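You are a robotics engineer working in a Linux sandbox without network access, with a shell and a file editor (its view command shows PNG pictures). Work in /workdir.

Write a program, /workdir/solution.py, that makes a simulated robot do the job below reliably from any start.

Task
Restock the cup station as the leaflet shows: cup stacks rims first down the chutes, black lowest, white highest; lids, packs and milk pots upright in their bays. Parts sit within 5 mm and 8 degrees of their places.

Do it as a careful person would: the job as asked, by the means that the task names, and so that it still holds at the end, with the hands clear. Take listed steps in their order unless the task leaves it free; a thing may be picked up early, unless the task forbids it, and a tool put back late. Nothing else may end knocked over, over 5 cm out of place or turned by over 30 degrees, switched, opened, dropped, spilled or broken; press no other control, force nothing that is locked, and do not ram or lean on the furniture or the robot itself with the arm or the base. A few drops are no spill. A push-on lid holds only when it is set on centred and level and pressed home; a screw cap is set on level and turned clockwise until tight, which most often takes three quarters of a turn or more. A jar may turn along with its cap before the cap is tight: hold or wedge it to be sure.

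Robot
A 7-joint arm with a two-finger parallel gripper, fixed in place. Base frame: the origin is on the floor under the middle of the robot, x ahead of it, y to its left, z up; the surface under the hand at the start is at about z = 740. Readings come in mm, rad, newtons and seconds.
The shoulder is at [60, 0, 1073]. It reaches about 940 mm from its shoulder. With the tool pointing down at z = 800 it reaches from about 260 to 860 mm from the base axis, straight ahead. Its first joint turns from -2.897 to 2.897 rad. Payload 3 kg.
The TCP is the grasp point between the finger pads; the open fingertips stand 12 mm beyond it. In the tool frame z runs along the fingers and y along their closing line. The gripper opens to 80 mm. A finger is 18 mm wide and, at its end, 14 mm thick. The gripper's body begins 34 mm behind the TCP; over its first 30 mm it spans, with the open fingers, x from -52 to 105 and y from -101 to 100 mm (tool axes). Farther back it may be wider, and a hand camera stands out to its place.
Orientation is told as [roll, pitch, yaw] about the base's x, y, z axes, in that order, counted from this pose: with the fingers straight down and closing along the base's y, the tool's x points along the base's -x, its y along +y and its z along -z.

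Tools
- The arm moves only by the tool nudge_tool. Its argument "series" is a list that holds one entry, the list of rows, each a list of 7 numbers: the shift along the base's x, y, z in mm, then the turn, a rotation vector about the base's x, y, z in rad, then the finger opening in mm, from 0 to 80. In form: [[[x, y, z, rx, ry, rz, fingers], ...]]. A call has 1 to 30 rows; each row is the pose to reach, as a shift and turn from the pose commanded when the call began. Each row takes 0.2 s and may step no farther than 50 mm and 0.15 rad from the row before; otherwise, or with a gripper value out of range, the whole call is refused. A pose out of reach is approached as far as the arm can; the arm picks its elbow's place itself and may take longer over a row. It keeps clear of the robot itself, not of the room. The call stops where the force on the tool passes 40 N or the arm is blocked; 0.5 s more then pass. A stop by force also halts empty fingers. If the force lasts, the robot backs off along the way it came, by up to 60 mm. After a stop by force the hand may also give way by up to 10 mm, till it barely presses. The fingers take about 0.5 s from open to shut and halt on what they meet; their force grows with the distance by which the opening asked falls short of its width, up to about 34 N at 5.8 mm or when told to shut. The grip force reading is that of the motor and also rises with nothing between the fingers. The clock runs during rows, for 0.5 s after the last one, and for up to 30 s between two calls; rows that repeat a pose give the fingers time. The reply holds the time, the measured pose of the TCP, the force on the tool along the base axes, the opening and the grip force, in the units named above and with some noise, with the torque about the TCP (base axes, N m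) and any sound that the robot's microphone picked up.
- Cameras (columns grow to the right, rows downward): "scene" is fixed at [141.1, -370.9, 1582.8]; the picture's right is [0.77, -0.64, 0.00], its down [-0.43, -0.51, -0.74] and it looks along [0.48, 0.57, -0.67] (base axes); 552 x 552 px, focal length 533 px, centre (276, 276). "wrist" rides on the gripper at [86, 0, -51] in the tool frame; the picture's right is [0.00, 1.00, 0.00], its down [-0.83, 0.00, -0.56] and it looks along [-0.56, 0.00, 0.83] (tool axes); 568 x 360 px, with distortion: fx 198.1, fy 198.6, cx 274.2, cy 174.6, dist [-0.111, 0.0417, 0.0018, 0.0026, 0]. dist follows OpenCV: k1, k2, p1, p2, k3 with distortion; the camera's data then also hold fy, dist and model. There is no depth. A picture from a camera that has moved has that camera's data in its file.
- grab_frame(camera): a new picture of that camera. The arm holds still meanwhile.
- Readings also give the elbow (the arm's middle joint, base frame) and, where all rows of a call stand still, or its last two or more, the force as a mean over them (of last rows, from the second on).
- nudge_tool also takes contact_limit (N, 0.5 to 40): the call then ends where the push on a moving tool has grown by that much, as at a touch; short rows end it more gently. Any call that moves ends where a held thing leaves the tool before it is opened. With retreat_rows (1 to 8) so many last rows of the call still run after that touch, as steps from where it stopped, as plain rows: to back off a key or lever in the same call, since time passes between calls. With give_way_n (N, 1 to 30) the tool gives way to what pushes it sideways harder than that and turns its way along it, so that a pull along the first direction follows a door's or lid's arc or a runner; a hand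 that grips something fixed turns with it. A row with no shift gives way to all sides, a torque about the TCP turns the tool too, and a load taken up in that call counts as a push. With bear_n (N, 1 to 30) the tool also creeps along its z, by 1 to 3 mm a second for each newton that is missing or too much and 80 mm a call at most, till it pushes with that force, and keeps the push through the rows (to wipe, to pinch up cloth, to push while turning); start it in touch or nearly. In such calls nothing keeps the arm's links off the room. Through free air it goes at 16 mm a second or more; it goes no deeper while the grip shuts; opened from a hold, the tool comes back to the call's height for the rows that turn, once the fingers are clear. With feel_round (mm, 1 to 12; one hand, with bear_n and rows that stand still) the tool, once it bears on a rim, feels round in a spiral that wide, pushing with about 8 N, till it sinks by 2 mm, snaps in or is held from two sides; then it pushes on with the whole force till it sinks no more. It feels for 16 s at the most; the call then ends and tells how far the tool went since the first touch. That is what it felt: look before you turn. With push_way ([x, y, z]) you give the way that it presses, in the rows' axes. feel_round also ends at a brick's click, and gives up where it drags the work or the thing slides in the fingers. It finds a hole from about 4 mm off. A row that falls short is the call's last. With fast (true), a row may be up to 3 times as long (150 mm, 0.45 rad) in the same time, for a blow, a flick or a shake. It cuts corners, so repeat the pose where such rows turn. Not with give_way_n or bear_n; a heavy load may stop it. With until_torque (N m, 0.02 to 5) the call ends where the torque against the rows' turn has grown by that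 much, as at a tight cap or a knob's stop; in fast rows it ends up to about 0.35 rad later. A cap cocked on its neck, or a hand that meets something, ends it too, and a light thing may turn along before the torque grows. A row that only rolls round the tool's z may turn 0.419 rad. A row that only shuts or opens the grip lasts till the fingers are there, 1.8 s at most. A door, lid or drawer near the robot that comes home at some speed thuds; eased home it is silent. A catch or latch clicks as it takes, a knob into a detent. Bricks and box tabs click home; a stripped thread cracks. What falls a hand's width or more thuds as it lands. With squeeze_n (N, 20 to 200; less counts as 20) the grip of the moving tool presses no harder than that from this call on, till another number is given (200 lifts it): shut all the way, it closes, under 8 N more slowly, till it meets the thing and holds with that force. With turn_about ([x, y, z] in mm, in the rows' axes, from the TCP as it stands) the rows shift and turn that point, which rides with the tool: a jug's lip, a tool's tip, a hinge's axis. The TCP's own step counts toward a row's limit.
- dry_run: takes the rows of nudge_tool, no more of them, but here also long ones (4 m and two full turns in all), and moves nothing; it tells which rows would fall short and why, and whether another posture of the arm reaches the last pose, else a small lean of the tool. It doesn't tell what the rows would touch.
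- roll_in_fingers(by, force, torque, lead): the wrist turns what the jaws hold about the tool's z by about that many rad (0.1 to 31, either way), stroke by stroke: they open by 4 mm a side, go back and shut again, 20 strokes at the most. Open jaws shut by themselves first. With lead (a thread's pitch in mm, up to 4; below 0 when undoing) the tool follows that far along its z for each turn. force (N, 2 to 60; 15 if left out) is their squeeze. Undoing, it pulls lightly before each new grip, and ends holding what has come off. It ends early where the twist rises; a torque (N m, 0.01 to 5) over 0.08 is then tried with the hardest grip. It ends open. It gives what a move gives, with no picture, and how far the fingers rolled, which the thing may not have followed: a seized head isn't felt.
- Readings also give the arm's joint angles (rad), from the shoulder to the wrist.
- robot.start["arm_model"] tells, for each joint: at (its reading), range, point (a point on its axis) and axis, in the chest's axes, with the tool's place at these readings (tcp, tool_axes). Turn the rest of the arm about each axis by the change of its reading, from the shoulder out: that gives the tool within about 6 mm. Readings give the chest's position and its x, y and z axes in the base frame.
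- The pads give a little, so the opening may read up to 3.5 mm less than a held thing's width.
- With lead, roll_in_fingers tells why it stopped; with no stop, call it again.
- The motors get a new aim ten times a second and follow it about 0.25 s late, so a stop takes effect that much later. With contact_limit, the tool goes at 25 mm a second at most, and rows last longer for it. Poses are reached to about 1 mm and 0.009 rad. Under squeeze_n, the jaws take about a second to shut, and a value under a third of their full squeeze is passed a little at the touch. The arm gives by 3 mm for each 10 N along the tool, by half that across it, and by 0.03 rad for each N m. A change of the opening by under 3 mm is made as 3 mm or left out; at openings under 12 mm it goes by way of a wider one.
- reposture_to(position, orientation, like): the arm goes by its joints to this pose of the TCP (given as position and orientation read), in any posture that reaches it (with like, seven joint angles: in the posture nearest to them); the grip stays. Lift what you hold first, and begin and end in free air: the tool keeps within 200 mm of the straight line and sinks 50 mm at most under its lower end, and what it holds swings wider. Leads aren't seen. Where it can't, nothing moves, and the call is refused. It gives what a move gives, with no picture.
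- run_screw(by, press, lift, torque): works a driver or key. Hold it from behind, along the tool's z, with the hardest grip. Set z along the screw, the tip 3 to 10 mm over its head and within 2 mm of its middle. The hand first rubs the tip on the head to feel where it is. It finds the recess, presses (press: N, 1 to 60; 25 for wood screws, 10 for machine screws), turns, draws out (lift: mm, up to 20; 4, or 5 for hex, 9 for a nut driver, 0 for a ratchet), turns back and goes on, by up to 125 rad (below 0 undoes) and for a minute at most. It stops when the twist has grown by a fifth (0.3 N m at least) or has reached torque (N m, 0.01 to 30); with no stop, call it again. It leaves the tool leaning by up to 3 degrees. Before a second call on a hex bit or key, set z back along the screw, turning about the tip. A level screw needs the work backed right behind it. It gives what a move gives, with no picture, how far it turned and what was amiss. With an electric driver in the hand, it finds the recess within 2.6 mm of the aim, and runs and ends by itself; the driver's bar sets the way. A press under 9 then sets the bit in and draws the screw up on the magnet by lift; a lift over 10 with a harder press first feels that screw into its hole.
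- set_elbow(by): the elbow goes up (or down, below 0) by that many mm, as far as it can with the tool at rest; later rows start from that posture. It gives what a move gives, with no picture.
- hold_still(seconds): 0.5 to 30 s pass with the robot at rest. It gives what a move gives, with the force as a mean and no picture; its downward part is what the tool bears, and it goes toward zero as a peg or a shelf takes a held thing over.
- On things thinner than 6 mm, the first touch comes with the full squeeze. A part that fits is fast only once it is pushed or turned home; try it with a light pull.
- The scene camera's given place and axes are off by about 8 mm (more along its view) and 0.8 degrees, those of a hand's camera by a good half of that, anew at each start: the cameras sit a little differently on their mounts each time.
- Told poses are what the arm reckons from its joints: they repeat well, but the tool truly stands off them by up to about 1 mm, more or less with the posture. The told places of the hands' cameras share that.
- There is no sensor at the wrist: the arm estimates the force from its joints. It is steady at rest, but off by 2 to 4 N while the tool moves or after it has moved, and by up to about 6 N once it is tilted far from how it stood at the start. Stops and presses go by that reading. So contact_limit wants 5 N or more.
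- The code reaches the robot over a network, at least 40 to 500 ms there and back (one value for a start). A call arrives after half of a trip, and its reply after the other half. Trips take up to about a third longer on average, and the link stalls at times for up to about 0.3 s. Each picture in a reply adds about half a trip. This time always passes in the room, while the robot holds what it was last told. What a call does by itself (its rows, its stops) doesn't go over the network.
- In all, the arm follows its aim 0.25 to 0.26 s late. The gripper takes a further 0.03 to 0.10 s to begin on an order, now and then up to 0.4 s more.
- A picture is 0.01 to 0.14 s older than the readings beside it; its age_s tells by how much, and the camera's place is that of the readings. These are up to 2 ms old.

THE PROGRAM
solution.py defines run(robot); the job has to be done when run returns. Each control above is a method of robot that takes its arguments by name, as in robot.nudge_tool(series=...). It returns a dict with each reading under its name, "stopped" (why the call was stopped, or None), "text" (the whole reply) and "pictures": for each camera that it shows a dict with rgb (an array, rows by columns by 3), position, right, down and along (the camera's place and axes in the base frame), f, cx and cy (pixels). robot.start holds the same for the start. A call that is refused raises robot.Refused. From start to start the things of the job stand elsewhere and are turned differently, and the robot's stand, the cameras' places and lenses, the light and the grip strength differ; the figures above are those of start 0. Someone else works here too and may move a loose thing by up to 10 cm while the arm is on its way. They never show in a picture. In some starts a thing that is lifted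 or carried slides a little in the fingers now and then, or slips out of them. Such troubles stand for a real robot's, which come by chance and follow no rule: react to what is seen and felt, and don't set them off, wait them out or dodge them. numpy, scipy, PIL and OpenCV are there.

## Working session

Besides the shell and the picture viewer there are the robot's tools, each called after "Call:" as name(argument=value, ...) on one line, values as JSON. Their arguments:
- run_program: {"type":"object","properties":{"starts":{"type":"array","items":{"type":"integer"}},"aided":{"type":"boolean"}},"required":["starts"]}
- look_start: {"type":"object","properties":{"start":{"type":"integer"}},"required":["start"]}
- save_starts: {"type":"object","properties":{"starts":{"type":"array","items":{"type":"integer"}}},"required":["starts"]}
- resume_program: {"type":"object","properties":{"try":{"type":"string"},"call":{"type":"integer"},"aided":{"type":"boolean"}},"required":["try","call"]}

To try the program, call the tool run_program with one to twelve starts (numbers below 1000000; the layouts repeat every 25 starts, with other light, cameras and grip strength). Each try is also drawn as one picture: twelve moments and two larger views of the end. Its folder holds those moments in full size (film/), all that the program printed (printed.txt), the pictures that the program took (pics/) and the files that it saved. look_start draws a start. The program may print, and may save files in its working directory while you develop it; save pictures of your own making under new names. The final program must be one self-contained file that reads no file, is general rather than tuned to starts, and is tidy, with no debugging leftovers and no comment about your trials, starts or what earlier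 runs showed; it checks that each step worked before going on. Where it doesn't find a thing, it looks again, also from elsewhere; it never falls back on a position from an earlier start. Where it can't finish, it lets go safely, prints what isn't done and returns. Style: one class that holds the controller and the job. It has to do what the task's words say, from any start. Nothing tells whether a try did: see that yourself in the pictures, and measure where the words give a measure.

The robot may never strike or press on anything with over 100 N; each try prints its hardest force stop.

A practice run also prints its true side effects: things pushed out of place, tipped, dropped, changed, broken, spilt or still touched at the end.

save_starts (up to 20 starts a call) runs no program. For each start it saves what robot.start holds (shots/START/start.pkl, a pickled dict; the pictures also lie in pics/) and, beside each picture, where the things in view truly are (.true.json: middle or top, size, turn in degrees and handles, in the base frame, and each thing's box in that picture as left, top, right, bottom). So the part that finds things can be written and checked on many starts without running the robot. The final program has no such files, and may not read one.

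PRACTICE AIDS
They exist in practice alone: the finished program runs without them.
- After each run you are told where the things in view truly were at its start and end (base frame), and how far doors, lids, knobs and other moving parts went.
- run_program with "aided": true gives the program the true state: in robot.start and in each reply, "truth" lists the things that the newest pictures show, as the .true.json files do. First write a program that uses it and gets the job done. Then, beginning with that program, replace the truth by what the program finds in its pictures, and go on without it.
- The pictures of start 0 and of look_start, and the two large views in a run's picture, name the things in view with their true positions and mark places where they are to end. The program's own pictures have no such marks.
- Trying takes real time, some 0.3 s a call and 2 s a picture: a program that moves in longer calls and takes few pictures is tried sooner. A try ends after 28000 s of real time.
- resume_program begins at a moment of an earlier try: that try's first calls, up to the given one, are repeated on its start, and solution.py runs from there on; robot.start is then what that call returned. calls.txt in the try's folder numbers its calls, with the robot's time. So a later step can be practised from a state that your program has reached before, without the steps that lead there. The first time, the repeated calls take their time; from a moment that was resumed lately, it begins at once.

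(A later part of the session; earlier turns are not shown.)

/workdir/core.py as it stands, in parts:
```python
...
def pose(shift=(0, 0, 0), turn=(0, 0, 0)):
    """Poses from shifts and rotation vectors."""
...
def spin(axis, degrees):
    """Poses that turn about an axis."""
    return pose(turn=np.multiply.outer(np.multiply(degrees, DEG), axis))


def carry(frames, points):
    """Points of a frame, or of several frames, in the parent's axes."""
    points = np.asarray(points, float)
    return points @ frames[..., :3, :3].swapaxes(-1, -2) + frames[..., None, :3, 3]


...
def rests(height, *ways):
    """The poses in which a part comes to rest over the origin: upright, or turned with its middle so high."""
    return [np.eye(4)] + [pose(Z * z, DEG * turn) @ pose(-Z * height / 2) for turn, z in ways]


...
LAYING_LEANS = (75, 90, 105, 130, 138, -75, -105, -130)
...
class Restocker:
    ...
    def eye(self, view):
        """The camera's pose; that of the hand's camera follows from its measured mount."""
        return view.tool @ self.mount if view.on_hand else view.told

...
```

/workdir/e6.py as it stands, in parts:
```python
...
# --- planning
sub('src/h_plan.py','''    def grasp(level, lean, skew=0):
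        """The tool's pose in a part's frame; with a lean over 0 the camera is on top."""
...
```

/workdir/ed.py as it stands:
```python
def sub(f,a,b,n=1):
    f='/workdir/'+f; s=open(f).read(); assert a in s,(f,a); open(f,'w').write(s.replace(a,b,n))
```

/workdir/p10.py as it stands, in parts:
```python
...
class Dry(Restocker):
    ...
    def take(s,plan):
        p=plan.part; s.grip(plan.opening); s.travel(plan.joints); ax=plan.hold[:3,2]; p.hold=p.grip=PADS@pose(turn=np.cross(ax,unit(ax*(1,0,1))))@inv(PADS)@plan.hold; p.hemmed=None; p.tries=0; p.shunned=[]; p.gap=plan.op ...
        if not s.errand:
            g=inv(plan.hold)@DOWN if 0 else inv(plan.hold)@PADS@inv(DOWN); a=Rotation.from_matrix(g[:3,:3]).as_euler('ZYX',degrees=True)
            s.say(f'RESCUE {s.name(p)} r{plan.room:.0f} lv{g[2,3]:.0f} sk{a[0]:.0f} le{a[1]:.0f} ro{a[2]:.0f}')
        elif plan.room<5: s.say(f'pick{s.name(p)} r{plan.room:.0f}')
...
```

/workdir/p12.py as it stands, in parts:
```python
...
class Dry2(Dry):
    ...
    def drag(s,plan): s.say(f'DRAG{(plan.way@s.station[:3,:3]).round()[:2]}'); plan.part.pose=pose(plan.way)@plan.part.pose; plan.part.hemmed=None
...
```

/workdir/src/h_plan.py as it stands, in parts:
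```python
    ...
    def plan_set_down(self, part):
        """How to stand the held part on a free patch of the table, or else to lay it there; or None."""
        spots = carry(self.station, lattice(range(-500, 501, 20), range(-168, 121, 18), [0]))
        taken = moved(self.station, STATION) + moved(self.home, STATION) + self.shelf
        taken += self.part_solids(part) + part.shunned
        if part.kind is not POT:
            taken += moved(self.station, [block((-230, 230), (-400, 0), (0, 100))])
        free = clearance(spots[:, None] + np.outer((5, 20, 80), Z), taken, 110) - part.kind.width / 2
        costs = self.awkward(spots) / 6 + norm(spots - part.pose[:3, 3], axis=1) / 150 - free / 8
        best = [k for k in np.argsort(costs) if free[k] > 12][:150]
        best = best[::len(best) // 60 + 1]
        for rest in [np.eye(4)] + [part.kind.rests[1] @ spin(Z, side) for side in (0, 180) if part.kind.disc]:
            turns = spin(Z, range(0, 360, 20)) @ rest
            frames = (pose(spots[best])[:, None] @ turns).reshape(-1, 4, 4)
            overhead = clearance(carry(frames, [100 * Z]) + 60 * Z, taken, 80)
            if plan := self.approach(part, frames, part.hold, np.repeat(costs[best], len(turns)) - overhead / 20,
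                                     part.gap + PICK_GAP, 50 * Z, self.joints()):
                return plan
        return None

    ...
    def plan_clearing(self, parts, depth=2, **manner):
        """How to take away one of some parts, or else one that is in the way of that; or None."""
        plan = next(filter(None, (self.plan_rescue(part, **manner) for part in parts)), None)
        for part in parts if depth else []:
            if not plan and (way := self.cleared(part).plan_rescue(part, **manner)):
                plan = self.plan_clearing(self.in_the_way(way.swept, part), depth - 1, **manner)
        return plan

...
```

```bash
cd /workdir; cat src/j_job.py src/z_run.py; cat devbase.py; cat p12.py; cat par.sh; cat off.py
```

```text
    # ----- the job -----

    def scan_table(self, turn=0):
        """Pictures of the whole table, from the robot's side or turned from that by some degrees."""
        views = []
        for spot in TABLE_SPOTS:
            x, y, _ = (carry(self.station, [spot])[0] - self.shoulder) @ self.station[:3, :3]
            views += self.look_at(spot, 350, np.arctan2(y, x) / DEG - 90 + turn, 10)
        return views

    def survey(self):
        """Finds the station, the shelf and the parts."""
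        pictures, tried = self.robot.start["pictures"], []
        first = [self.view(pictures["wrist"]), self.view(pictures["scene"], on_hand=False)]
        for _, guess in self.guess_station(first):
            if len(tried) == 3 or any(apart(guess, other) < 50 for other in tried):
                continue
            tried.append(guess)
            self.station, self.shelf, mount = guess, moved(guess, [SHELF_ZONE]), self.mount
            close = [view for shot in STATION_SHOTS for view in self.look_at(*shot)]
            wide = self.scan_table()
            if len(close) > 2:
                self.station = self.seek_station(close[0], 40, 7.5)[1]
                if self.calibrate(close + wide[2:6]) > 0.45:
                    self.home = self.station
                    self.find_shelf(close[5:6] + wide[:1] + wide[4:5] + wide[-2:])
                    return self.find_parts(close + wide)
            self.mount = mount
        raise Setback("the station is not found")

    def search(self, slot):
        """Looks for the parts that were lost from sight, round the places where they were."""
        views, places = [], []
        for part in list(self.lost):
            if all(norm((part.pose - place)[:2, 3]) > 100 for place in places):
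                places.append(part.pose)
                x, y, _ = carry(inv(self.station), [part.pose[:3, 3]])[0]
                for side, tilt in ((0, -12), (70, -5), (-70, 20)):
                    for view in self.look_at((x, y, 30), 330, side, tilt):
                        views.append(view)
                        self.absent(view, part.pose)
        lost, self.lost, self.close_ups = self.lost, [], views
        self.find_parts(views)
        for part, before in product(self.loose(), lost):
            if part.sort is before.sort and norm((part.pose - before.pose)[:3, 3]) < 3:
                part.distinct = min(part.distinct, before.distinct)
        for part in lost:
            if self.missing(part.sort) and part.slot:
                self.occupy(part.slot, part)
            elif self.missing(part.sort) and part.sort is slot.sort and not slot.part:
                self.occupy(slot, part)
                if not self.confirm(part):
                    self.parts.pop()
                    slot.part = None

    def make_room(self, slot):
        """Frees a part that stands too close behind the station; tells whether it did anything.

        While the bays for the packs are empty, the station may be slid aside and back for that.
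        """
        hemmed, movable = self.hemmed_in(), slot is self.steps[2][0]
        plan = self.plan_clearing(hemmed)
        if plan and plan.room < 4 and slot.sort.kind is CUP:
            plan = None
        if hemmed and movable and not plan:
            goal, blockers = self.plan_slide(hemmed[0])
            if goal is not None and not blockers and apart(goal, self.station) > 15:
                self.slide_station(goal)
                return True
            plan = self.plan_clearing(blockers)
            hemmed[0].hemmed = bool(plan)
            if not plan:
                return True
        if plan:
            self.take(plan)
        elif movable and apart(self.home, self.station) > 15:
            self.slide_station(self.home)
        else:
            return False
        return True

    def fetch(self, slot):
        """Takes up a part for a place, or moves one that has to be moved first."""
        if not self.loose(slot.sort):
            self.setbacks = PATIENCE
            raise Setback(f"a {slot.sort.name} is not to be found")
        self.errand = self.plan_transfer(slot, self.loose(slot.sort))
        if self.errand:
            return self.take(self.errand.pick)
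        parts = self.hindrances(slot)
        fallen = [part for part in parts if part.kind.disc and part.pose[2, 2] < 0.9]
        if plan := self.plan_clearing(parts) or self.plan_clearing(fallen, leans=LAYING_LEANS):
            return self.take(plan)
        if plan := next(filter(None, map(self.plan_drag, parts)), None):
            return self.drag(plan)
        if plan := self.plan_clearing(parts, roll=12) or self.plan_clearing(parts, roll=22):
            return self.take(plan)
        self.setbacks += PATIENCE // 3
        for part in parts:
            self.forget(part)
        raise Setback(f"there is no way to bring a {slot.sort.name} to its place")

    def deliver(self, slot):
        """Puts the held part in a place if it belongs there and can be got in; else sets it down."""
        part, plan = self.held, None
        if part.sort is slot.sort and part.tries < len(PROBES) and (self.errand or part.kind is not PACK):
            if self.errand and self.setbacks < 2 and apart(self.errand.release.hold, part.hold) < 6:
                plan = self.errand.release
            else:
                plan = self.plan_release(part, slot, part.hold)
        if plan:
            self.put(slot, plan)
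        else:
            self.set_down()

    def advance(self, slot):
        """Does the next thing toward filling a place."""
        self.withdraw()
        if self.unsure:
            self.locate_station()
        elif self.lost:
            self.search(slot)
        elif self.held:
            self.deliver(slot)
        elif self.wanted() and self.scans < len(SCAN_TURNS):
            self.scans += 1
            self.find_parts(self.close_ups + self.scan_table(SCAN_TURNS[self.scans - 1]))
        else:
            self.errand = None
            if not self.make_room(slot):
                self.fetch(slot)

    def fill(self, slot):
        """Fills a place, unless setbacks pile up."""
        self.setbacks = 0
        for _ in range(4 * PATIENCE):
            if slot.part or self.setbacks > PATIENCE:
                break
            try:
                self.advance(slot)
            except Setback as setback:
                self.setbacks += 1
                self.report(setback)

    def free_hand(self):
        """Sets down what is still held, and takes the open hand clear of everything."""
        for _ in range(3):
            try:
                self.withdraw()
                if self.held:
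                    self.set_down()
                    self.withdraw()
                return self.grip(80)
            except Setback as setback:
                self.report(setback)

    def inspect(self):
        """The places in which pictures from the front do not show their parts."""
        self.free_hand()
        views = [view for shot in STATION_SHOTS[2::-1] for view in self.look_at(*shot)]
        return [slot for slot in self.slots
                if not (slot.part and any(self.seated(slot.part, view) for view in views))]

    @staticmethod
    def report(text):
        print(text)

    def restock(self):
        """Does the job, goes once more over what an inspection finds amiss, and tells what is left."""
        amiss = self.slots
        try:
            self.survey()
            for _ in range(2):
                for slot in amiss:
                    self.fill(slot)
                amiss = self.inspect()
                for slot in amiss:
                    if slot.part:
                        self.forget(slot.part)
                if not amiss:
                    return self.report("the station is restocked")
        except (Setback, self.robot.Refused) as setback:
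            self.report(setback)
            self.free_hand()
        self.report("not done: " + ", ".join(slot.sort.name for slot in amiss))


def run(robot):
    Restocker(robot).restock()


import pickle, time, sys, traceback
np.set_printoptions(precision=1,suppress=True,linewidth=200)
def err(A,B):
    D=inv(A)@B; return np.r_[D[:3,3],Rotation.from_matrix(D[:3,:3]).as_rotvec()/DEG]
class Logged(Restocker):
    def __init__(s,robot):
        s.log=[]; s.notes=[]; s.t0=time.time(); super().__init__(robot)
    def note(s,*a):
        s.notes.append(f'[{len(s.log)}] '+' '.join(str(round(float(x),2) if isinstance(x,(float,np.floating)) else x) for x in a))
    def at(s,p): return carry(inv(s.station),[p[:3,3]])[0].round()
    def state(s):
        return dict(mount=s.mount,station=s.station,home=s.home,shelf=s.shelf,lost=[(p.sort.name,p.pose) for p in s.lost],parts=[(p.sort.name,p.pose,[k for k,q in enumerate(s.slots) if q is p.slot],p.hold if p is s.held else None) for p in s.parts])
    def look(s):
        if s.held: s.held.pose=s.tool()@s.held.hold
        r=s.robot.grab_frame(camera="wrist"); p=r['pictures']['wrist']; v=s.view(p); v.truth=r.get('truth'); v.n=len(s.log)
        f=sys._getframe(1); names=[]
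        while f and len(names)<4: names.append(f.f_code.co_name); f=f.f_back
        s.log.append(dict(tag=' '.join(names),picture={k:x for k,x in p.items() if k!='rgb'},reading={k:x for k,x in s.reading.items() if k not in('pictures','truth')},truth=r.get('truth'),state=s.state()))
        return v
    def sight_load(s,view,*a,**k):
        q=super().sight_load(view,*a,**k); p=s.held
        s.note('  load',q,err(PADS,p.hold@inv(p.nominal)@PADS),s.reading['grip_width']); return q
    def fit_station(s,views):
        f,q=super().fit_station(views); s.note('  stat',q,err(s.station,f)[[0,1,2,5]]); return f,q
    def presence(s,part,view):
        q=super().presence(part,view)
        if q<0.4: s.note('  faint',part.sort.name,s.at(part.pose),q)
        return q
    def heed(s,r):
        if r['stopped']: s.note('  STOP',r['stopped'][:70],r['wrist_force'],s.at(pose(r['position'])))
        super().heed(r)
    def grip(s,o):
        w=super().grip(o)
        if o==0: s.note('  width',w)
        return w
    def take(s,plan):
        part=plan.part; part.nominal=plan.hold; g=inv(plan.hold)@PADS@inv(DOWN); a=Rotation.from_matrix(g[:3,:3]).as_euler('ZYX',degrees=True)
        s.note('TAKE' if s.errand else 'RESCUE',part.sort.name,s.at(part.pose),'room',plan.room,'level',g[2,3],'skew/lean/roll',a,'q',plan.joints)
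        return super().take(plan)
    def put(s,slot,plan):
        s.note('PUT',[k for k,q in enumerate(s.slots) if q is slot],'room',plan.room,'q',plan.joints); return super().put(slot,plan)
    def set_down(s):
        p=s.held; s.note('SET DOWN'); super().set_down(); s.note('  at',s.at(p.pose))
    def drag(s,plan):
        s.note('DRAG',plan.part.sort.name,s.at(plan.part.pose),'room',plan.room,'way',plan.way@s.station[:3,:3]); super().drag(plan); s.note('  dragged',s.reading['wrist_force'],s.reading['text'][:0])
    def seated(s,part,view):
        q=super().seated(part,view)
        if not q: s.note('  unseen',part.sort.name,s.at(part.pose),s.seek([view],s.outline(part),part.pose,part.pose@NEARBY)[0],s.colour_share(part,part.pose,*max(part.sort.patches,key=lambda p:p[0][0,2]),[view]))
        return q
    def slide_station(s,goal):
        s.note('SLIDE',err(s.home,goal)); super().slide_station(goal); s.note('  slid',s.reading['wrist_force'])
    def find_parts(s,views):
        old=list(s.parts); super().find_parts(views)
        s.note('FOUND',len(s.parts),[(p.sort.name,s.at(p.pose).tolist(),round(float(p.score),2),round(float(p.pose[2,2]),1)) for p in s.parts if not any(p is o for o in old)] if old else min([p.score for p in s.parts]+[9]))
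    def report(s,t):
        s.note('SETBACK',t); print(f'[{len(s.log)}]',str(t)[:70],end='; ')
    def save(s):
        pickle.dump(dict(start={k:x for k,x in s.robot.start.items() if k!='pictures'},log=s.log,end=s.state()),open('log.pkl','wb'))
        open('notes.txt','w').write('\n'.join(s.notes)+'\n')
Job=Logged
def run(robot):
    j=Job(robot)
    try: j.restock()
    except Exception as e: j.note('ERR',traceback.format_exc()); print('ERR',repr(e))
    j.save(); print('filled',sum(bool(x.part) for x in j.slots),round(time.time()-j.t0),j.reading['clock'])
from p10 import *
class Dry2(Dry):
    def take(s,plan): super().take(plan); plan.part.shunned=[]
    def set_down(s): p=s.held; super().set_down(); s.say(f'z{p.pose[2,2]:.1f}')
    def drag(s,plan): s.say(f'DRAG{(plan.way@s.station[:3,:3]).round()[:2]}'); plan.part.pose=pose(plan.way)@plan.part.pose; plan.part.hemmed=None
    def wanted(s): return []
rng=np.random.default_rng(int(sys.argv[1]))
for i in map(int,sys.argv[1:]):
  for k,rest in ((14,1),(18,1),(18,2),(11,1),(11,2),(5,1)):
    j=load(i); j.__class__=Dry2; j.out=[]; j.n=0; j.robot.Refused=KeyError; t=time.time(); slot=j.slots[k]
    spots=[p.pose[:3,3] for p in j.parts if p.kind is slot.sort.kind]; j.parts=[]
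    for q in j.slots[:k]: j.occupy(q,Record(kind=q.sort.kind,sort=q.sort))
    p=Record(kind=slot.sort.kind,sort=slot.sort,slot=None,hemmed=None)
    while True:
        p.pose=pose(spots[rng.integers(len(spots))]+np.r_[rng.uniform(-40,40,2),0])@spin(Z,rng.uniform(0,360))@p.kind.rests[rest]
        if clearance(carry(p.pose,p.kind.points)[None],moved(j.station,STATION)+j.shelf,5)[0]>0: break
    j.parts.append(p); n0=j.name(p); ax=np.round(p.pose[:3,2]@j.station[:3,:3],1)
    try: j.fill(slot)
    except RuntimeError: pass
    print(i,n0,rest,ax,f'{time.time()-t:.0f}s',' '.join(j.out)[:250],flush=True)
#!/bin/bash
# par.sh script args... : splits args over two processes
export OMP_NUM_THREADS=1; cd /workdir; s=$1; shift; a=(); b=(); k=0
for x in "$@"; do if [ $((k%2)) = 0 ]; then a+=($x); else b+=($x); fi; k=$((k+1)); done
(timeout 570 python3 -u $s "${a[@]}" > v/pa.txt 2>&1 &  timeout 570 python3 -u $s "${b[@]}" > v/pb.txt 2>&1; wait); cat v/pa.txt v/pb.txt
import pickle, json, glob, time, sys
from core import *
from PIL import Image
class Fake:
    def __init__(s,start): s.start=start
def job(i,cls=Restocker): return cls(Fake(pickle.load(open(f'shots/{i}/start.pkl','rb'))))
def truth(i): return json.load(open(f'shots/{i}/pics/000_scene.true.json'))['things']
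def stpose(things):
    st=[x for x in things if 'station' in x['name']][0]
    return pose((*st['centre'][:2],740))@spin(Z,st['yaw'])
def err(A,B):
    D=inv(A)@B; return np.r_[D[:3,3],Rotation.from_matrix(D[:3,:3]).as_rotvec()/DEG]
def grid(ims,cols,out='v/a.png',scale=1):
    ims=[np.clip(i,0,255).astype(np.uint8) for i in ims]
    if scale!=1: ims=[cv2.resize(i,None,fx=scale,fy=scale,interpolation=cv2.INTER_AREA if scale<1 else cv2.INTER_CUBIC) for i in ims]
    h=max(i.shape[0] for i in ims);w=max(i.shape[1] for i in ims);rows=(len(ims)+cols-1)//cols
    W=np.zeros((rows*h,cols*w,3),np.uint8)
    for k,i in enumerate(ims): W[h*(k//cols):h*(k//cols)+i.shape[0],w*(k%cols):w*(k%cols)+i.shape[1]]=i if i.ndim==3 else i[...,None]
    Image.fromarray(W).save(out)
np.set_printoptions(precision=2,suppress=True,linewidth=200)
def dataset(path,cls=Restocker):
    d=pickle.load(open(path+'/log.pkl','rb')); j=cls(Fake(dict(d['start'],**d['log'][0]['reading'],pictures=dict(wrist=d['log'][0]['picture'])))); vs=[]
    for e in d['log']:
        j.reading=e['reading']; v=j.view(e['picture']); v.tag=e['tag']; v.truth=e.get('truth'); v.entry=e; vs.append(v)
    return j,vs,d
def up(im): return np.ascontiguousarray(im[::-1,::-1])
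def true_parts(things):
    out=[]
    for t in things:
        n=t['name']
        if 'station' in n or 'leaf' in n: continue
        kind=CUP if 'cup' in n else LID if 'lid' in n else POT if 'pot' in n else PACK
        out.append(Record(kind=kind,sort=n.split()[0],pose=pose((*t['centre'][:2],740))@spin(Z,t['yaw'])))
    return out
class Run:
    """a logged run: Run(path).at(k) -> (job in the state of picture k, view)"""
    def __init__(s,path,cls=Restocker):
        s.path='runs/'+path; s.d=pickle.load(open(s.path+'/log.pkl','rb')); s.log=s.d['log']; s.cls=cls
        s.files=sorted(glob.glob(s.path+'/pics/*_wrist.png'),key=lambda f:int(f.split('/')[-1].split('_')[0]))[-len(s.log):]
    def rigid(s):
        if not hasattr(s,'_r'):
            R=[]
            for e in s.log:
                rd=e['reading']; T=pose(rd['position'],Rotation.from_euler('xyz',rd['orientation']).as_rotvec())@DOWN; R.append((inv(T)@Restocker.told(e['picture']))[:3,:3])
            s._r=pose((86.2,0,-50.47),Rotation.from_matrix(np.array(R)).mean().as_rotvec())
        return s._r
    def rgb(s,k): return np.array(Image.open(s.files[k]).convert('RGB'))
    def job(s,k):
        j=s.cls(Fake(dict(s.d['start'],pictures=dict(wrist=s.log[0]['picture'])))); e=s.log[k]; st=e['state']; j.reading=e['reading']; j.mount,j.station,j.shelf=st['mount'],st['station'],st['shelf']
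        if np.abs(st['mount'][:3,3]).max()<30: j.mount=s.rigid()@st['mount']
        for n,p,sl,h in st['parts']:
            so=[x for x in SORTS if x.name==n][0]; q=Record(kind=so.kind,sort=so,pose=p,slot=j.slots[sl[0]] if sl else None,score=1,hold=h,grip=h,hemmed=None,distinct=.3,tries=0,shunned=[],jolted=False,gap=e['reading']['grip_width']); j.parts.append(q)
            if sl: j.slots[sl[0]].part=q
            if h is not None: j.held=q
        return j
    def view(s,j,k):
        r=j.reading; j.reading=s.log[k]['reading']; v=j.view(dict(s.log[k]['picture'],rgb=s.rgb(k))); j.reading=r; v.truth=s.log[k]['truth']; v.n=k; return v
    def at(s,k):
        j=s.job(k); return j,s.view(j,k)
def draw(j,v,parts=(),station=False,scale=2):
    im=cv2.resize(np.clip(v.rgb,0,255).astype(np.uint8),None,fx=scale,fy=scale,interpolation=cv2.INTER_CUBIC)
    sets=[(carry(p.pose,j.outline(p)(v,p.pose)[:,:3]),(255,0,0)) for p in parts]
    if station: sets.append((carry(j.station,j.station_edges(v,j.station)[:,:3]),(0,255,0)))
    for pts,c in sets:
        for x,y in ((j.project(v,pts)+.5)*scale-.5).round().astype(int):
            if 0<=x<im.shape[1] and 0<=y<im.shape[0]: im[y,x]=c
    return im
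```

```bash
cd /workdir; cat ed.py; cat p10.py; python3 - <<'E'
from ed import sub
sub('src/h_plan.py','''        for rest in [np.eye(4)] + [part.kind.rests[1] @ spin(Z, side) for side in (0, 180) if part.kind.disc]:
            turns = spin(Z, range(0, 360, 20)) @ rest
''','''        for rest in (*spin(Y, (0, 90, -90, 110, -110) if part.kind.disc else [0]), part.pose):
            rest = pose(-carry(rest, [Z * part.kind.height / 2])[0]) @ rest
            turns = spin(Z, range(0, 360, 20)) @ pose(-Z * carry(rest, part.kind.points)[:, 2].min()) @ rest
''')
sub('src/h_plan.py','''"""How to stand the held part on a free patch of the table, or else to lay it there; or None."""''','''"""How to stand the held part on a free patch of the table, or lay it there, or leave it as it is."""''')
sub('src/j_job.py','''        fallen = [part for part in parts if part.kind.disc and part.pose[2, 2] < 0.9]
        if plan := self.plan_clearing(parts) or self.plan_clearing(fallen, leans=LAYING_LEANS):
            return self.take(plan)
        if plan := next(filter(None, map(self.plan_drag, parts)), None):
            return self.drag(plan)
        if plan := self.plan_clearing(parts, roll=12) or self.plan_clearing(parts, roll=22):
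            return self.take(plan)
''','''        fallen = [part for part in parts if part.pose[2, 2] < 0.9]
        for roll in (0, 12, 22):
            if plan := (self.plan_clearing(parts, roll=roll)
                        or self.plan_clearing(fallen, leans=LAYING_LEANS, roll=roll)):
                return self.take(plan)
            if plan := next(filter(None, map(self.plan_drag, parts)), None):
                return self.drag(plan)
''')
E
./build.sh devbase.py; ./par.sh p12.py 1 2 3 4 5 6
```

```text
def sub(f,a,b,n=1):
    f='/workdir/'+f; s=open(f).read(); assert a in s,(f,a); open(f,'w').write(s.replace(a,b,n))
from p2 import *
from p9 import setq
# offline dry run of the job's decisions
class Dry(Restocker):
    def say(s,t): s.out.append(t)
    def name(s,p): return p.sort.name[:2]+p.kind.name[0].upper()+str(carry(inv(s.home),[p.pose[:3,3]])[0,:2].round().astype(int).tolist()).replace(' ','')
    def travel(s,q):
        t=time.time(); r=s.find_route(q); z=carry(inv(s.station),s.forward(np.array(r))[0][:,:3,3]); 0 and z[:,2].max()>(350 if s.held.kind is CUP else 290 if s.held.kind is PACK else 170) and s.say(f"(z{z[:,2].max():.0f})"); setq(s,q,s.reading['grip_width'])
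        if time.time()-t>8: s.say(f'(route {time.time()-t:.0f}s)')
    def withdraw(s): pass
    def forget(s,p): pass
    def grip(s,o): s.reading=dict(s.reading,grip_width=o)
    def take(s,plan):
        p=plan.part; s.grip(plan.opening); s.travel(plan.joints); ax=plan.hold[:3,2]; p.hold=p.grip=PADS@pose(turn=np.cross(ax,unit(ax*(1,0,1))))@inv(PADS)@plan.hold; p.hemmed=None; p.tries=0; p.shunned=[]; p.gap=plan.opening-PICK_GAP-1; s.grip(p.gap); s.held=p
        if not s.errand:
            g=inv(plan.hold)@DOWN if 0 else inv(plan.hold)@PADS@inv(DOWN); a=Rotation.from_matrix(g[:3,:3]).as_euler('ZYX',degrees=True)
            s.say(f'RESCUE {s.name(p)} r{plan.room:.0f} lv{g[2,3]:.0f} sk{a[0]:.0f} le{a[1]:.0f} ro{a[2]:.0f}')
        elif plan.room<5: s.say(f'pick{s.name(p)} r{plan.room:.0f}')
    def put(s,slot,plan):
        s.travel(plan.joints); p=s.held; s.held=None; p.slot=slot; slot.part=p; p.pose=s.station@slot.seat; s.grip(plan.opening)
        n=[k for k,x in enumerate(s.slots) if x is slot][0]
        s.say(f'{n}'+(f'(r{plan.room:.0f})' if plan.room<4 else ''))
    def set_down(s):
        p=s.held; plan=s.plan_set_down(p)
        if not plan: raise Setback('no set down')
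        s.travel(plan.joints); s.held=None; p.pose=plan.frame; p.hemmed=None; s.say(f'->{s.name(p)} r{plan.room:.0f}')
    def slide_station(s,goal):
        q,ok=s.postures((s.station@pose(150*Z)@DIVIDER)[None]); q2,ok2=s.postures(np.array([s.station@DIVIDER,goal@DIVIDER])); s.grip(16); s.travel(q[0])
        s.say(f'SLIDE {err(s.home,goal)[:2]} {ok.all() and ok2.all()} {s.strain(q2).max():.1f}'); s.shift_station(goal); setq(s,s.postures((s.station@pose(150*Z)@DIVIDER)[None])[0][0],16)
    def report(s,t):
        s.say(f'!!{t}'); s.n+=1
        if s.n>3: raise RuntimeError
if __name__=='__main__':
  for i in map(int,sys.argv[1:]):
    j=load(i); j.__class__=Dry; j.out=[]; j.n=0; j.robot.Refused=KeyError; t=time.time()
    try:
        for st in j.slots: j.fill(st)
    except RuntimeError: pass
    print(i,f'{time.time()-t:.0f}s',' '.join(j.out),flush=True)
1 whL[314,-132] 1 [0.3 1.  0. ] 6s 14
1 miP[227,-244] 1 [0.9 0.5 0.2] 1s 18
1 miP[-179,-215] 2 [ 0.  0. -1.] 17s RESCUE miP[-179,-215] r5 lv12 sk180 le-50 ro180 ->miP[-316,-179] r12 z-0.3 RESCUE miP[-316,-179] r12 lv12 sk0 le-75 ro0 ->miP[-315,-180] r12 z0.0 RESCUE miP[-315,-180] r12 lv12 sk0 le75 ro0 ->miP[-315,-180] r12 z0.0 RESCUE miP[-315,-180] r12 lv12 sk0
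1 suP[317,-77] 1 [1.  0.3 0. ] 1s RESCUE suP[317,-77] r9 lv74 sk180 le80 ro0 ->suP[340,30] r12 z1.0 11
1 suP[364,-18] 2 [-0.8  0.6  0. ] 2s RESCUE suP[364,-18] r12 lv74 sk-90 le50 ro180 ->suP[421,-16] r12 z0.0 RESCUE suP[421,-16] r12 lv74 sk90 le65 ro0 ->suP[500,-24] r12 z1.0 11
1 whC[-393,85] 1 [ 1.   0.  -0.1] 4s RESCUE whC[-393,85] r9 lv61 sk180 le75 ro180 ->whC[-398,-203] r12 z0.0 RESCUE whC[-398,-203] r12 lv61 sk0 le75 ro0 ->whC[-340,-168] r12 z1.0 5
3 whL[356,-208] 1 [0.3 1.  0. ] 3s 14
3 miP[-11,-168] 1 [-1.  -0.1  0.2] 1s RESCUE miP[-11,-168] r10 lv23 sk0 le53 ro0 18
3 miP[61,-180] 2 [-0.  0. -1.] 10s RESCUE miP[61,-180] r5 lv12 sk180 le-50 ro180 ->miP[324,-18] r12 z-0.3 RESCUE miP[324,-18] r12 lv12 sk180 le-75 ro180 ->miP[340,-19] r12 z0.0 18(r3)
3 suP[279,137] 1 [ 0.6 -0.8  0. ] 1s RESCUE suP[279,137] r7 lv74 sk180 le65 ro0 ->suP[340,12] r12 z1.0 11
3 suP[254,11] 2 [ 0.6 -0.8  0. ] 1s RESCUE suP[254,11] r12 lv74 sk-90 le-37 ro0 ->suP[340,-6] r12 z1.0 11
3 whC[-439,154] 1 [ 0.  -1.  -0.1] 1s 5
5 whL[319,-48] 1 [-1.  -0.2  0. ] 5s RESCUE whL[319,-48] r12 lv20 sk180 le75 ro180 ->whL[401,-33] r12 z0.0 RESCUE whL[401,-33] r12 lv35 sk0 le65 ro0 14
5 miP[-256,-244] 1 [-0.9 -0.4  0.2] 1s 18
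5 miP[-52,-174] 2 [-0.  0. -1.] 14s RESCUE miP[-52,-174] r5 lv12 sk180 le-50 ro180 ->miP[386,-35] r12 z-0.3 RESCUE miP[386,-35] r12 lv12 sk0 le-75 ro0 ->miP[386,-36] r12 z0.0 (route 11s) 18(r3)
5 suP[398,-178] 1 [1.  0.2 0. ] 1s RESCUE suP[398,-178] r9 lv74 sk180 le80 ro0 ->suP[440,-42] r12 z1.0 11
5 suP[294,139] 2 [-0.6  0.8  0. ] 3s DRAG[  70. -109.] RESCUE suP[364,29] r10 lv74 sk100 le80 ro0 ->suP[480,-60] r12 z1.0 11
5 whC[-252,-200] 1 [-0.6  0.8 -0.1] 1s 5
2 whL[206,-214] 1 [-1.   0.2  0. ] 1s pickwhL[206,-214] r5 14
2 miP[-131,-211] 1 [-0.9 -0.4  0.2] 1s 18
/workdir/core.py:1706: UserWarning: Gimbal lock detected. Setting third angle to zero since it is not possible to uniquely determine all angles.
  return self.take(plan)
2 miP[-500,4] 2 [ 0. -0. -1.] 6s RESCUE miP[-500,4] r5 lv12 sk180 le-50 ro180 ->miP[-329,-159] r12 z-0.3 RESCUE miP[-329,-159] r12 lv12 sk0 le90 ro0 ->miP[-326,-156] r12 z0.0 18(r3)
2 suP[-40,-202] 1 [1.  0.3 0. ] 2s RESCUE suP[-40,-202] r9 lv74 sk180 le80 ro0 ->suP[340,30] r12 z1.0 11
2 suP[279,270] 2 [ 0.4 -0.9  0. ] 2s RESCUE suP[279,270] r12 lv74 sk-90 le-50 ro0 ->suP[340,30] r12 z1.0 11
2 whC[-351,-71] 1 [-0.2 -1.  -0.1] 3s 5
4 whL[123,-142] 1 [-0.9 -0.4  0. ] 1s 14
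4 miP[294,-6] 1 [ 0.9 -0.3  0.2] 2s 18
4 miP[327,-76] 2 [ 0.  0. -1.] 10s RESCUE miP[327,-76] r5 lv12 sk180 le-50 ro180 ->miP[372,-51] r12 z-0.3 RESCUE miP[372,-51] r12 lv12 sk0 le-75 ro0 ->miP[352,-52] r12 z0.0 18(r3)
/workdir/p10.py:26: UserWarning: Gimbal lock detected. Setting third angle to zero since it is not possible to uniquely determine all angles.
  s.travel(plan.joints); s.held=None; p.pose=plan.frame; p.hemmed=None; s.say(f'->{s.name(p)} r{plan.room:.0f}')
4 suP[363,24] 1 [-0.6  0.8  0. ] 1s RESCUE suP[363,24] r10 lv74 sk180 le90 ro0 ->suP[460,-78] r12 z1.0 11
4 suP[373,59] 2 [ 0.8 -0.6  0. ] 1s RESCUE suP[373,59] r12 lv74 sk-90 le-37 ro0 ->suP[360,-42] r12 z1.0 11
4 whC[-266,-20] 1 [ 0.2  1.  -0.1] 3s !!there is no way to bring a white cup stack to its place !!there is no way to bring a white cup stack to its place !!there is no way to bring a white cup stack to its place
6 whL[320,-180] 1 [-0.4  0.9  0. ] 6s RESCUE whL[320,-180] r11 lv35 sk0 le65 ro0 14
6 miP[183,-204] 1 [-0.1 -1.   0.2] 1s 18
6 miP[29,-183] 2 [ 0.  0. -1.] 6s RESCUE miP[29,-183] r5 lv12 sk180 le-50 ro180 ->miP[323,-162] r12 z-0.3 RESCUE miP[323,-162] r12 lv12 sk180 le-75 ro180 ->miP[311,-159] r12 z0.0 18(r3)
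6 suP[483,-24] 1 [-0. -1.  0.] 1s RESCUE suP[483,-24] r9 lv74 sk180 le80 ro0 ->suP[340,-168] r12 z1.0 11
6 suP[380,292] 2 [-1.   0.3  0. ] 6s !!there is no way to bring a sugar pack to its place !!there is no way to bring a sugar pack to its place !!there is no way to bring a sugar pack to its place
6 whC[-365,266] 1 [ 0.8  0.5 -0.1] 4s !!there is no way to bring a white cup stack to its place !!there is no way to bring a white cup stack to its place !!there is no way to bring a white cup stack to its place
```

Call:
run_program(starts=[29,31,32,34], aided=true)

```text
start 29: the program ran to its end; ended at 1292 s after 902 calls; force stops 0; side effects: none; picture: runs/016_start29/film.png
truly, at the start (base frame, mm): cup station middle [588.0, 260.0, 837.0], turned -90.0 degrees; black espresso cup stack middle [607.0, 525.0, 808.0], turned -68.0 degrees; brown espresso cup stack middle [666.0, 678.0, 808.0], turned -91.0 degrees; white espresso cup stack middle [461.0, 633.0, 808.0], turned 158.0 degrees; black espresso cup stack middle [693.0, 554.0, 808.0], turned 172.0 degrees; brown espresso cup stack middle [517.0, 532.0, 808.0], turned -83.0 degrees; white espresso cup stack middle [565.0, 627.0, 808.0], turned -119.0 degrees; black espresso lid stack middle [497.0, -143.0, 763.0], turned 104.0 degrees; white espresso lid stack middle [407.0, 136.0, 763.0], turned -80.0 degrees; black espresso lid stack middle [414.0, 35.0, 763.0], turned -123.0 degrees; stirrer pack middle [435.0, 311.0, 789.0], turned 108.0 degrees; stirrer pack middle [752.0, -122.0, 789.0], turned -25.0 degrees; sugar pack middle [736.0, 73.0, 789.0], turned 173.0 degrees; sugar pack middle [604.0, -148.0, 789.0], turned 55.0 degrees; coffee pack middle [653.0, -50.0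, 789.0], turned 63.0 degrees; coffee pack middle [722.0, 13.0, 789.0], turned -71.0 degrees
truly, at the end (base frame, mm): cup station middle [586.0, 267.0, 837.0], turned -91.0 degrees; black espresso cup stack middle [530.0, 440.0, 820.0], turned 136.0 degrees; brown espresso cup stack middle [574.0, 92.0, 868.0], turned 43.0 degrees; white espresso cup stack middle [625.0, 441.0, 915.0], turned -170.0 degrees; black espresso cup stack middle [527.0, 93.0, 820.0], turned 15.0 degrees; brown espresso cup stack middle [577.0, 439.0, 868.0], turned -51.0 degrees; white espresso cup stack middle [621.0, 93.0, 915.0], turned -83.0 degrees; black espresso lid stack middle [566.0, 338.0, 771.0], turned 170.0 degrees; white espresso lid stack middle [566.0, 267.0, 771.0], turned -7.0 degrees; black espresso lid stack middle [562.0, 196.0, 771.0], turned 101.0 degrees; stirrer pack middle [625.0, 352.0, 841.0], turned 90.0 degrees; stirrer pack middle [624.0, 319.0, 841.0], turned 89.0 degrees; sugar pack middle [624.0, 249.0, 841.0], turned 89.0 degrees; sugar pack middle [625.0, 284.0, 841.0], turned 90.0 degrees; coffee pack middle [623.0, 180.0, 841.0], turned -91.0 degrees; coffee pack middle [741.0, 128.0, 754.0], turned -88.0 degrees
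[25] the brown cup stack slipped out of the fingers; [72] the sugar pack slipped out of the fingers; [96] the coffee pack slipped out of the fingers; [119] the coffee pack slipped out of the fingers; [122] there is no way to bring a coffee pack to its place; [125] there is no way to bring a coffee pack to its place; [128] there is no way to bring a coffee pack to its place; [143] the milk pot is not seen where it was; [212] there is no way to bring a coffee pack to its place; [215] there is no way to bring a coffee pack to its place; [218] there is no way to bring a coffee pack to its place; [221] not done: coffee pack; filled 18 858 1291.9

start 31: the program ran to its end; ended at 2378 s after 1239 calls; force stops 0; side effects: none; picture: runs/016_start31/film.png
truly, at the start (base frame, mm): cup station middle [441.0, 371.0, 837.0], turned -45.0 degrees; black espresso cup stack middle [344.0, 645.0, 808.0], turned -28.0 degrees; brown espresso cup stack middle [265.0, 699.0, 808.0], turned -61.0 degrees; white espresso cup stack middle [95.0, 610.0, 808.0], turned -60.0 degrees; black espresso cup stack middle [428.0, 802.0, 808.0], turned 21.0 degrees; brown espresso cup stack middle [260.0, 575.0, 808.0], turned 122.0 degrees; white espresso cup stack middle [180.0, 665.0, 808.0], turned -55.0 degrees; black espresso lid stack middle [643.0, 127.0, 763.0], turned -40.0 degrees; white espresso lid stack middle [601.0, -33.0, 763.0], turned -89.0 degrees; black espresso lid stack middle [526.0, 46.0, 763.0], turned -51.0 degrees; stirrer pack middle [734.0, -21.0, 789.0], turned 128.0 degrees; stirrer pack middle [799.0, 173.0, 789.0], turned 143.0 degrees; sugar pack middle [811.0, 377.0, 789.0], turned 141.0 degrees; sugar pack middle [860.0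, 332.0, 789.0], turned -6.0 degrees; coffee pack middle [703.0, 321.0, 789.0], turned -176.0 degrees; coffee pack middle [544.0, 486.0, 789.0], turned 53.0 degrees
truly, at the end (base frame, mm): cup station middle [441.0, 371.0, 837.0], turned -45.0 degrees; black espresso cup stack middle [523.0, 208.0, 821.0], turned -98.0 degrees; brown espresso cup stack middle [310.0, 487.0, 868.0], turned -31.0 degrees; white espresso cup stack middle [591.0, 274.0, 915.0], turned -53.0 degrees; black espresso cup stack middle [278.0, 453.0, 821.0], turned -130.0 degrees; brown espresso cup stack middle [558.0, 239.0, 869.0], turned 81.0 degrees; white espresso cup stack middle [346.0, 518.0, 916.0], turned -51.0 degrees; black espresso lid stack middle [478.0, 306.0, 771.0], turned -85.0 degrees; white espresso lid stack middle [426.0, 355.0, 771.0], turned -44.0 degrees; black espresso lid stack middle [377.0, 407.0, 771.0], turned -24.0 degrees; stirrer pack middle [406.0, 459.0, 841.0], turned 135.0 degrees; stirrer pack middle [432.0, 435.0, 841.0], turned 135.0 degrees; sugar pack middle [456.0, 409.0, 841.0], turned -45.0 degrees; coffee pack middle [505.0, 360.0, 841.0], turned 135.0 degrees; coffee pack middle [530.0, 336.0, 841.0], turned -45.0 degrees; milk pot middle [399.0, 293.0, 764.0], turned -168.0 degrees
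[112] the fingers met something on the way to the sugar pack; [117] the fingers met something on the way to the sugar pack; [122] the fingers met something on the way to the sugar pack; [127] the fingers met something on the way to the sugar pack; [132] the fingers met something on the way to the sugar pack; [137] the fingers met something on the way to the sugar pack; [142] the fingers met something on the way to the sugar pack; [147] the fingers met something on the way to the sugar pack; [152] the fingers met something on the way to the sugar pack; [157] the fingers met something on the way to the sugar pack; [162] the fingers met something on the way to the sugar pack; [167] the fingers met something on the way to the sugar pack; [172] the fingers met something on the way to the sugar pack; [231] the fingers met something on the way to the sugar pack; [236] the fingers met something on the way to the sugar pack; [241] the fingers met something on the way to the sugar pack; [246] the fingers met something on the way to the sugar pack; [251] the fingers met something on the way to the sugar pack; [256] the fingers met something on the way to the sugar pack; [261] the fingers met something on the way to the sugar pack; [266] the fingers met something on the way to the sugar pack; [271] the fingers met something on the way to the sugar pack; [276] the fingers met something on the way to the sugar pack; [281] the fingers met something on the way to the sugar pack; [286] the fingers met something on the way to the sugar pack; [291] the fingers met something on the way to the sugar pack; [294] not done: sugar pack; filled 18 1155 2376.7

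start 32: the program ran to its end; ended at 1258 s after 803 calls; force stops 0; side effects: none; picture: runs/016_start32/film.png
truly, at the start (base frame, mm): cup station middle [350.0, -474.0, 837.0], turned 180.0 degrees; black espresso cup stack middle [606.0, -528.0, 808.0], turned -178.0 degrees; brown espresso cup stack middle [777.0, -574.0, 808.0], turned -103.0 degrees; white espresso cup stack middle [723.0, -382.0, 808.0], turned 98.0 degrees; black espresso cup stack middle [633.0, -611.0, 808.0], turned 32.0 degrees; brown espresso cup stack middle [635.0, -404.0, 808.0], turned -154.0 degrees; white espresso cup stack middle [721.0, -464.0, 808.0], turned -175.0 degrees; black espresso lid stack middle [-55.0, -379.0, 763.0], turned 143.0 degrees; white espresso lid stack middle [75.0, -383.0, 763.0], turned 166.0 degrees; black espresso lid stack middle [82.0, -289.0, 763.0], turned 170.0 degrees; stirrer pack middle [175.0, -618.0, 789.0], turned 80.0 degrees; stirrer pack middle [-32.0, -702.0, 789.0], turned 134.0 degrees; sugar pack middle [10.0, -528.0, 789.0], turned 164.0 degrees; sugar pack middle [75.0, -502.0, 789.0], turned 178.0 degrees; coffee pack middle [77.0, -652.0, 789.0], turned -99.0 degrees; coffee pack middle [-39.0, -460.0, 789.0], turned -67.0 degrees
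truly, at the end (base frame, mm): cup station middle [358.0, -472.0, 837.0], turned 180.0 degrees; black espresso cup stack middle [183.0, -413.0, 820.0], turned 133.0 degrees; brown espresso cup stack middle [184.0, -461.0, 868.0], turned 46.0 degrees; white espresso cup stack middle [529.0, -510.0, 915.0], turned 133.0 degrees; black espresso cup stack middle [532.0, -415.0, 820.0], turned -155.0 degrees; brown espresso cup stack middle [532.0, -462.0, 868.0], turned -106.0 degrees; white espresso cup stack middle [183.0, -508.0, 915.0], turned 25.0 degrees; black espresso lid stack middle [428.0, -451.0, 771.0], turned 35.0 degrees; white espresso lid stack middle [358.0, -451.0, 771.0], turned 57.0 degrees; black espresso lid stack middle [287.0, -450.0, 771.0], turned -63.0 degrees; stirrer pack middle [409.0, -510.0, 841.0], turned 179.0 degrees; stirrer pack middle [443.0, -510.0, 841.0], turned 180.0 degrees; sugar pack middle [341.0, -510.0, 841.0], turned 180.0 degrees; sugar pack middle [374.0, -510.0, 841.0], turned 179.0 degrees; coffee pack middle [305.0, -509.0, 841.0], turned 180.0 degrees; coffee pack middle [270.0, -510.0, 841.0], turned 179.0 degrees
[42] the black cup stack met something on its way down; [43] the black cup stack has slid in the fingers; [45] the black cup stack met something on its way down; [46] the black cup stack has slid in the fingers; [48] the black cup stack met something on its way down; [50] the black cup stack met something on its way down; [184] the station is restocked; filled 19 741 1257.7

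start 34: the program ran to its end; ended at 1437 s after 941 calls; force stops 0; side effects: none; picture: runs/016_start34/film.png
truly, at the start (base frame, mm): cup station middle [474.0, 150.0, 837.0], turned -90.0 degrees; black espresso cup stack middle [554.0, 420.0, 808.0], turned -118.0 degrees; brown espresso cup stack middle [567.0, 521.0, 808.0], turned -82.0 degrees; white espresso cup stack middle [293.0, 424.0, 808.0], turned -95.0 degrees; black espresso cup stack middle [686.0, 458.0, 808.0], turned 35.0 degrees; brown espresso cup stack middle [429.0, 438.0, 808.0], turned -92.0 degrees; white espresso cup stack middle [474.0, 557.0, 808.0], turned -95.0 degrees; black espresso lid stack middle [346.0, -241.0, 763.0], turned 174.0 degrees; white espresso lid stack middle [478.0, -145.0, 763.0], turned -62.0 degrees; black espresso lid stack middle [319.0, -132.0, 763.0], turned -113.0 degrees; stirrer pack middle [732.0, -225.0, 789.0], turned 77.0 degrees; stirrer pack middle [274.0, -254.0, 789.0], turned -90.0 degrees; sugar pack middle [556.0, -230.0, 789.0], turned -13.0 degrees; sugar pack middle [626.0, 6.0, 789.0], turned -77.0 degrees; coffee pack middle [663.0, -173.0, 789.0], turned 50.0 degrees; coffee pack middle [623.0, -359.0, 789.0], turned 150.0 degrees
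truly, at the end (base frame, mm): cup station middle [474.0, 155.0, 837.0], turned -90.0 degrees; black espresso cup stack middle [415.0, -17.0, 820.0], turned -98.0 degrees; brown espresso cup stack middle [462.0, -20.0, 868.0], turned -82.0 degrees; white espresso cup stack middle [512.0, 326.0, 915.0], turned 98.0 degrees; black espresso cup stack middle [418.0, 327.0, 820.0], turned -114.0 degrees; brown espresso cup stack middle [465.0, 327.0, 868.0], turned 174.0 degrees; white espresso cup stack middle [509.0, -17.0, 915.0], turned 136.0 degrees; black espresso lid stack middle [455.0, 226.0, 771.0], turned -144.0 degrees; white espresso lid stack middle [452.0, 155.0, 771.0], turned -159.0 degrees; black espresso lid stack middle [453.0, 85.0, 771.0], turned 93.0 degrees; stirrer pack middle [512.0, 242.0, 841.0], turned 90.0 degrees; stirrer pack middle [513.0, 207.0, 841.0], turned -90.0 degrees; sugar pack middle [513.0, 172.0, 841.0], turned 89.0 degrees; sugar pack middle [512.0, 137.0, 841.0], turned -90.0 degrees; coffee pack middle [511.0, 102.0, 841.0], turned 90.0 degrees; coffee pack middle [511.0, 69.0, 841.0], turned -90.0 degrees
[89] the stirrer pack met something on its way down; [105] the coffee pack met something on its way down; [107] the coffee pack met something on its way down; [109] the coffee pack met something on its way down; [111] the coffee pack met something on its way down; [113] the coffee pack met something on its way down; [115] the coffee pack met something on its way down; [165] the white lid stack is not seen where it was; [209] the station is restocked; filled 19 871 1436.2
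```

```bash
cd /workdir; cat nt.sh; . nt.sh; nt 016_start31 100 124 -e '  load'; echo; nt 016_start29 85 124 -e '  load'; cat r3.py
```

```text
nt () 
{ 
    grep -v -e '  stat' $4 $5 runs/$1/notes.txt | cut -c1-165 | awk -F'[][]' -v a=$2 -v b=$3 '$2>=a && $2<=b'
}
[100]   STOP stopped in row 11: the force on the tool changed by as much as was ask [1.7, -1.2, 1.1] [343. 118.  80.]
[100]   at [340. 120.  -0.]
[103] FOUND 19 [('sugar pack', [339.0, 121.0, 0.0], 1.05, 1.0)]
[103] TAKE sugar pack [339. 121.   0.] room 12.0 level 74.0 skew/lean/roll [0. 0. 0.] q [ 0.3  0.7  0.   1.3  0.   1.1 -3. ]
[105]   width 35.0
[107] PUT [10] room 10.2 q [ 0.8  0.1 -0.   2.1  0.   1.  -1.6]
[110] RESCUE sugar pack [257. 263.   0.] room 4.63 level 90.0 skew/lean/roll [-30. -25. -12.] q [ 0.4  1.   0.   0.8  0.5  1.1 -1.7]
[112]   STOP stopped in row 10: the force on the tool changed by as much as was ask [1.2, -1.6, -0.8] [259. 262. 116.]
[112] SETBACK the fingers met something on the way to the sugar pack
[115] FOUND 19 [('sugar pack', [257.0, 265.0, 0.0], 0.87, 1.0)]
[115] RESCUE sugar pack [257. 265.   0.] room 4.11 level 90.0 skew/lean/roll [-30. -25. -12.] q [ 0.4  1.   0.   0.8  0.5  1.1 -1.7]
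[117]   STOP stopped in row 10: the force on the tool changed by as much as was ask [1.7, -0.5, -0.4] [259. 261. 115.]
[117] SETBACK the fingers met something on the way to the sugar pack
[120] FOUND 19 [('sugar pack', [257.0, 265.0, 0.0], 0.87, 1.0)]
[120] RESCUE sugar pack [257. 265.   0.] room 4.08 level 90.0 skew/lean/roll [-30. -25. -12.] q [ 0.4  1.   0.   0.8  0.5  1.1 -1.7]
[122]   STOP stopped in row 10: the force on the tool changed by as much as was ask [-0.5, -2.0, -0.3] [260. 261. 115.]
[122] SETBACK the fingers met something on the way to the sugar pack

[86] TAKE stirrer pack [388. 169.   0.] room 12.0 level 74.0 skew/lean/roll [0. 0. 0.] q [-0.2  0.6 -0.   1.5 -0.   1.   0.3]
[88]   width 35.3
[90] PUT [7] room 12.0 q [ 0.5  0.1  0.   2.   0.   1.  -1. ]
[93] TAKE coffee pack [317.  69.   0.] room 12.0 level 74.0 skew/lean/roll [ 0. 32.  0.] q [-0.2  0.2  0.   2.1  0.8  0.8  1.3]
[95]   width 35.3
[96]   STOP stopped in row 4: the held thing left the tool; the commanded pose is  [0.2, 3.0, -1.2] [320.  68. 130.]
[96] SETBACK the coffee pack slipped out of the fingers
[99] FOUND 19 [('coffee pack', [323.0, 67.0, 0.0], 1.05, 1.0)]
[99] TAKE coffee pack [323.  67.   0.] room 10.19 level 74.0 skew/lean/roll [ 0. 32.  0.] q [-0.2  0.2  0.   2.1  0.8  0.8  1.3]
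[101]   width 35.3
[103] PUT [8] room 12.0 q [ 0.5  0.4 -0.   1.8 -0.5  1.2 -0.9]
[106] RESCUE coffee pack [252. 137.   0.] room 12.0 level 90.0 skew/lean/roll [-110.   12.    0.] q [0.  0.6 0.  1.5 0.  1.3 0. ]
[108]   width 20.4
[110] SET DOWN
[112]   STOP stopped in row 11: the force on the tool changed by as much as was ask [-1.6, -0.5, 0.6] [320. 103.  98.]
[112]   at [320. 102.   0.]
[115] FOUND 19 [('coffee pack', [321.0, 102.0, 0.0], 1.07, 1.0)]
[115] TAKE coffee pack [321. 102.   0.] room 12.0 level 74.0 skew/lean/roll [ 0. 10.  0.] q [-0.1  0.4  0.   1.9  0.2  0.9  1.5]
[117]   width 35.3
[119] PUT [9] room 11.06 q [ 0.4  0.3 -0.   1.8  0.2  1.   1.8]
[119]   STOP the held thing left the tool; the commanded pose is now the measured o [0.4, 2.1, -0.6] [187. 114. 344.]
[119] SETBACK the coffee pack slipped out of the fingers
[122] FOUND 19 [('coffee pack', [167.0, 122.0, 14.0], 0.46, 0.0)]
[122] SETBACK there is no way to bring a coffee pack to its place
from off import *
ims=[]
for a in sys.argv[2:]:
    n,ks=a.split(':'); r=Run(n)
    for k in ks.split(','): ims.append(up(r.rgb(int(k))))
grid(ims,int(sys.argv[1]),scale=0.8 if int(sys.argv[1])>2 else 1)
```

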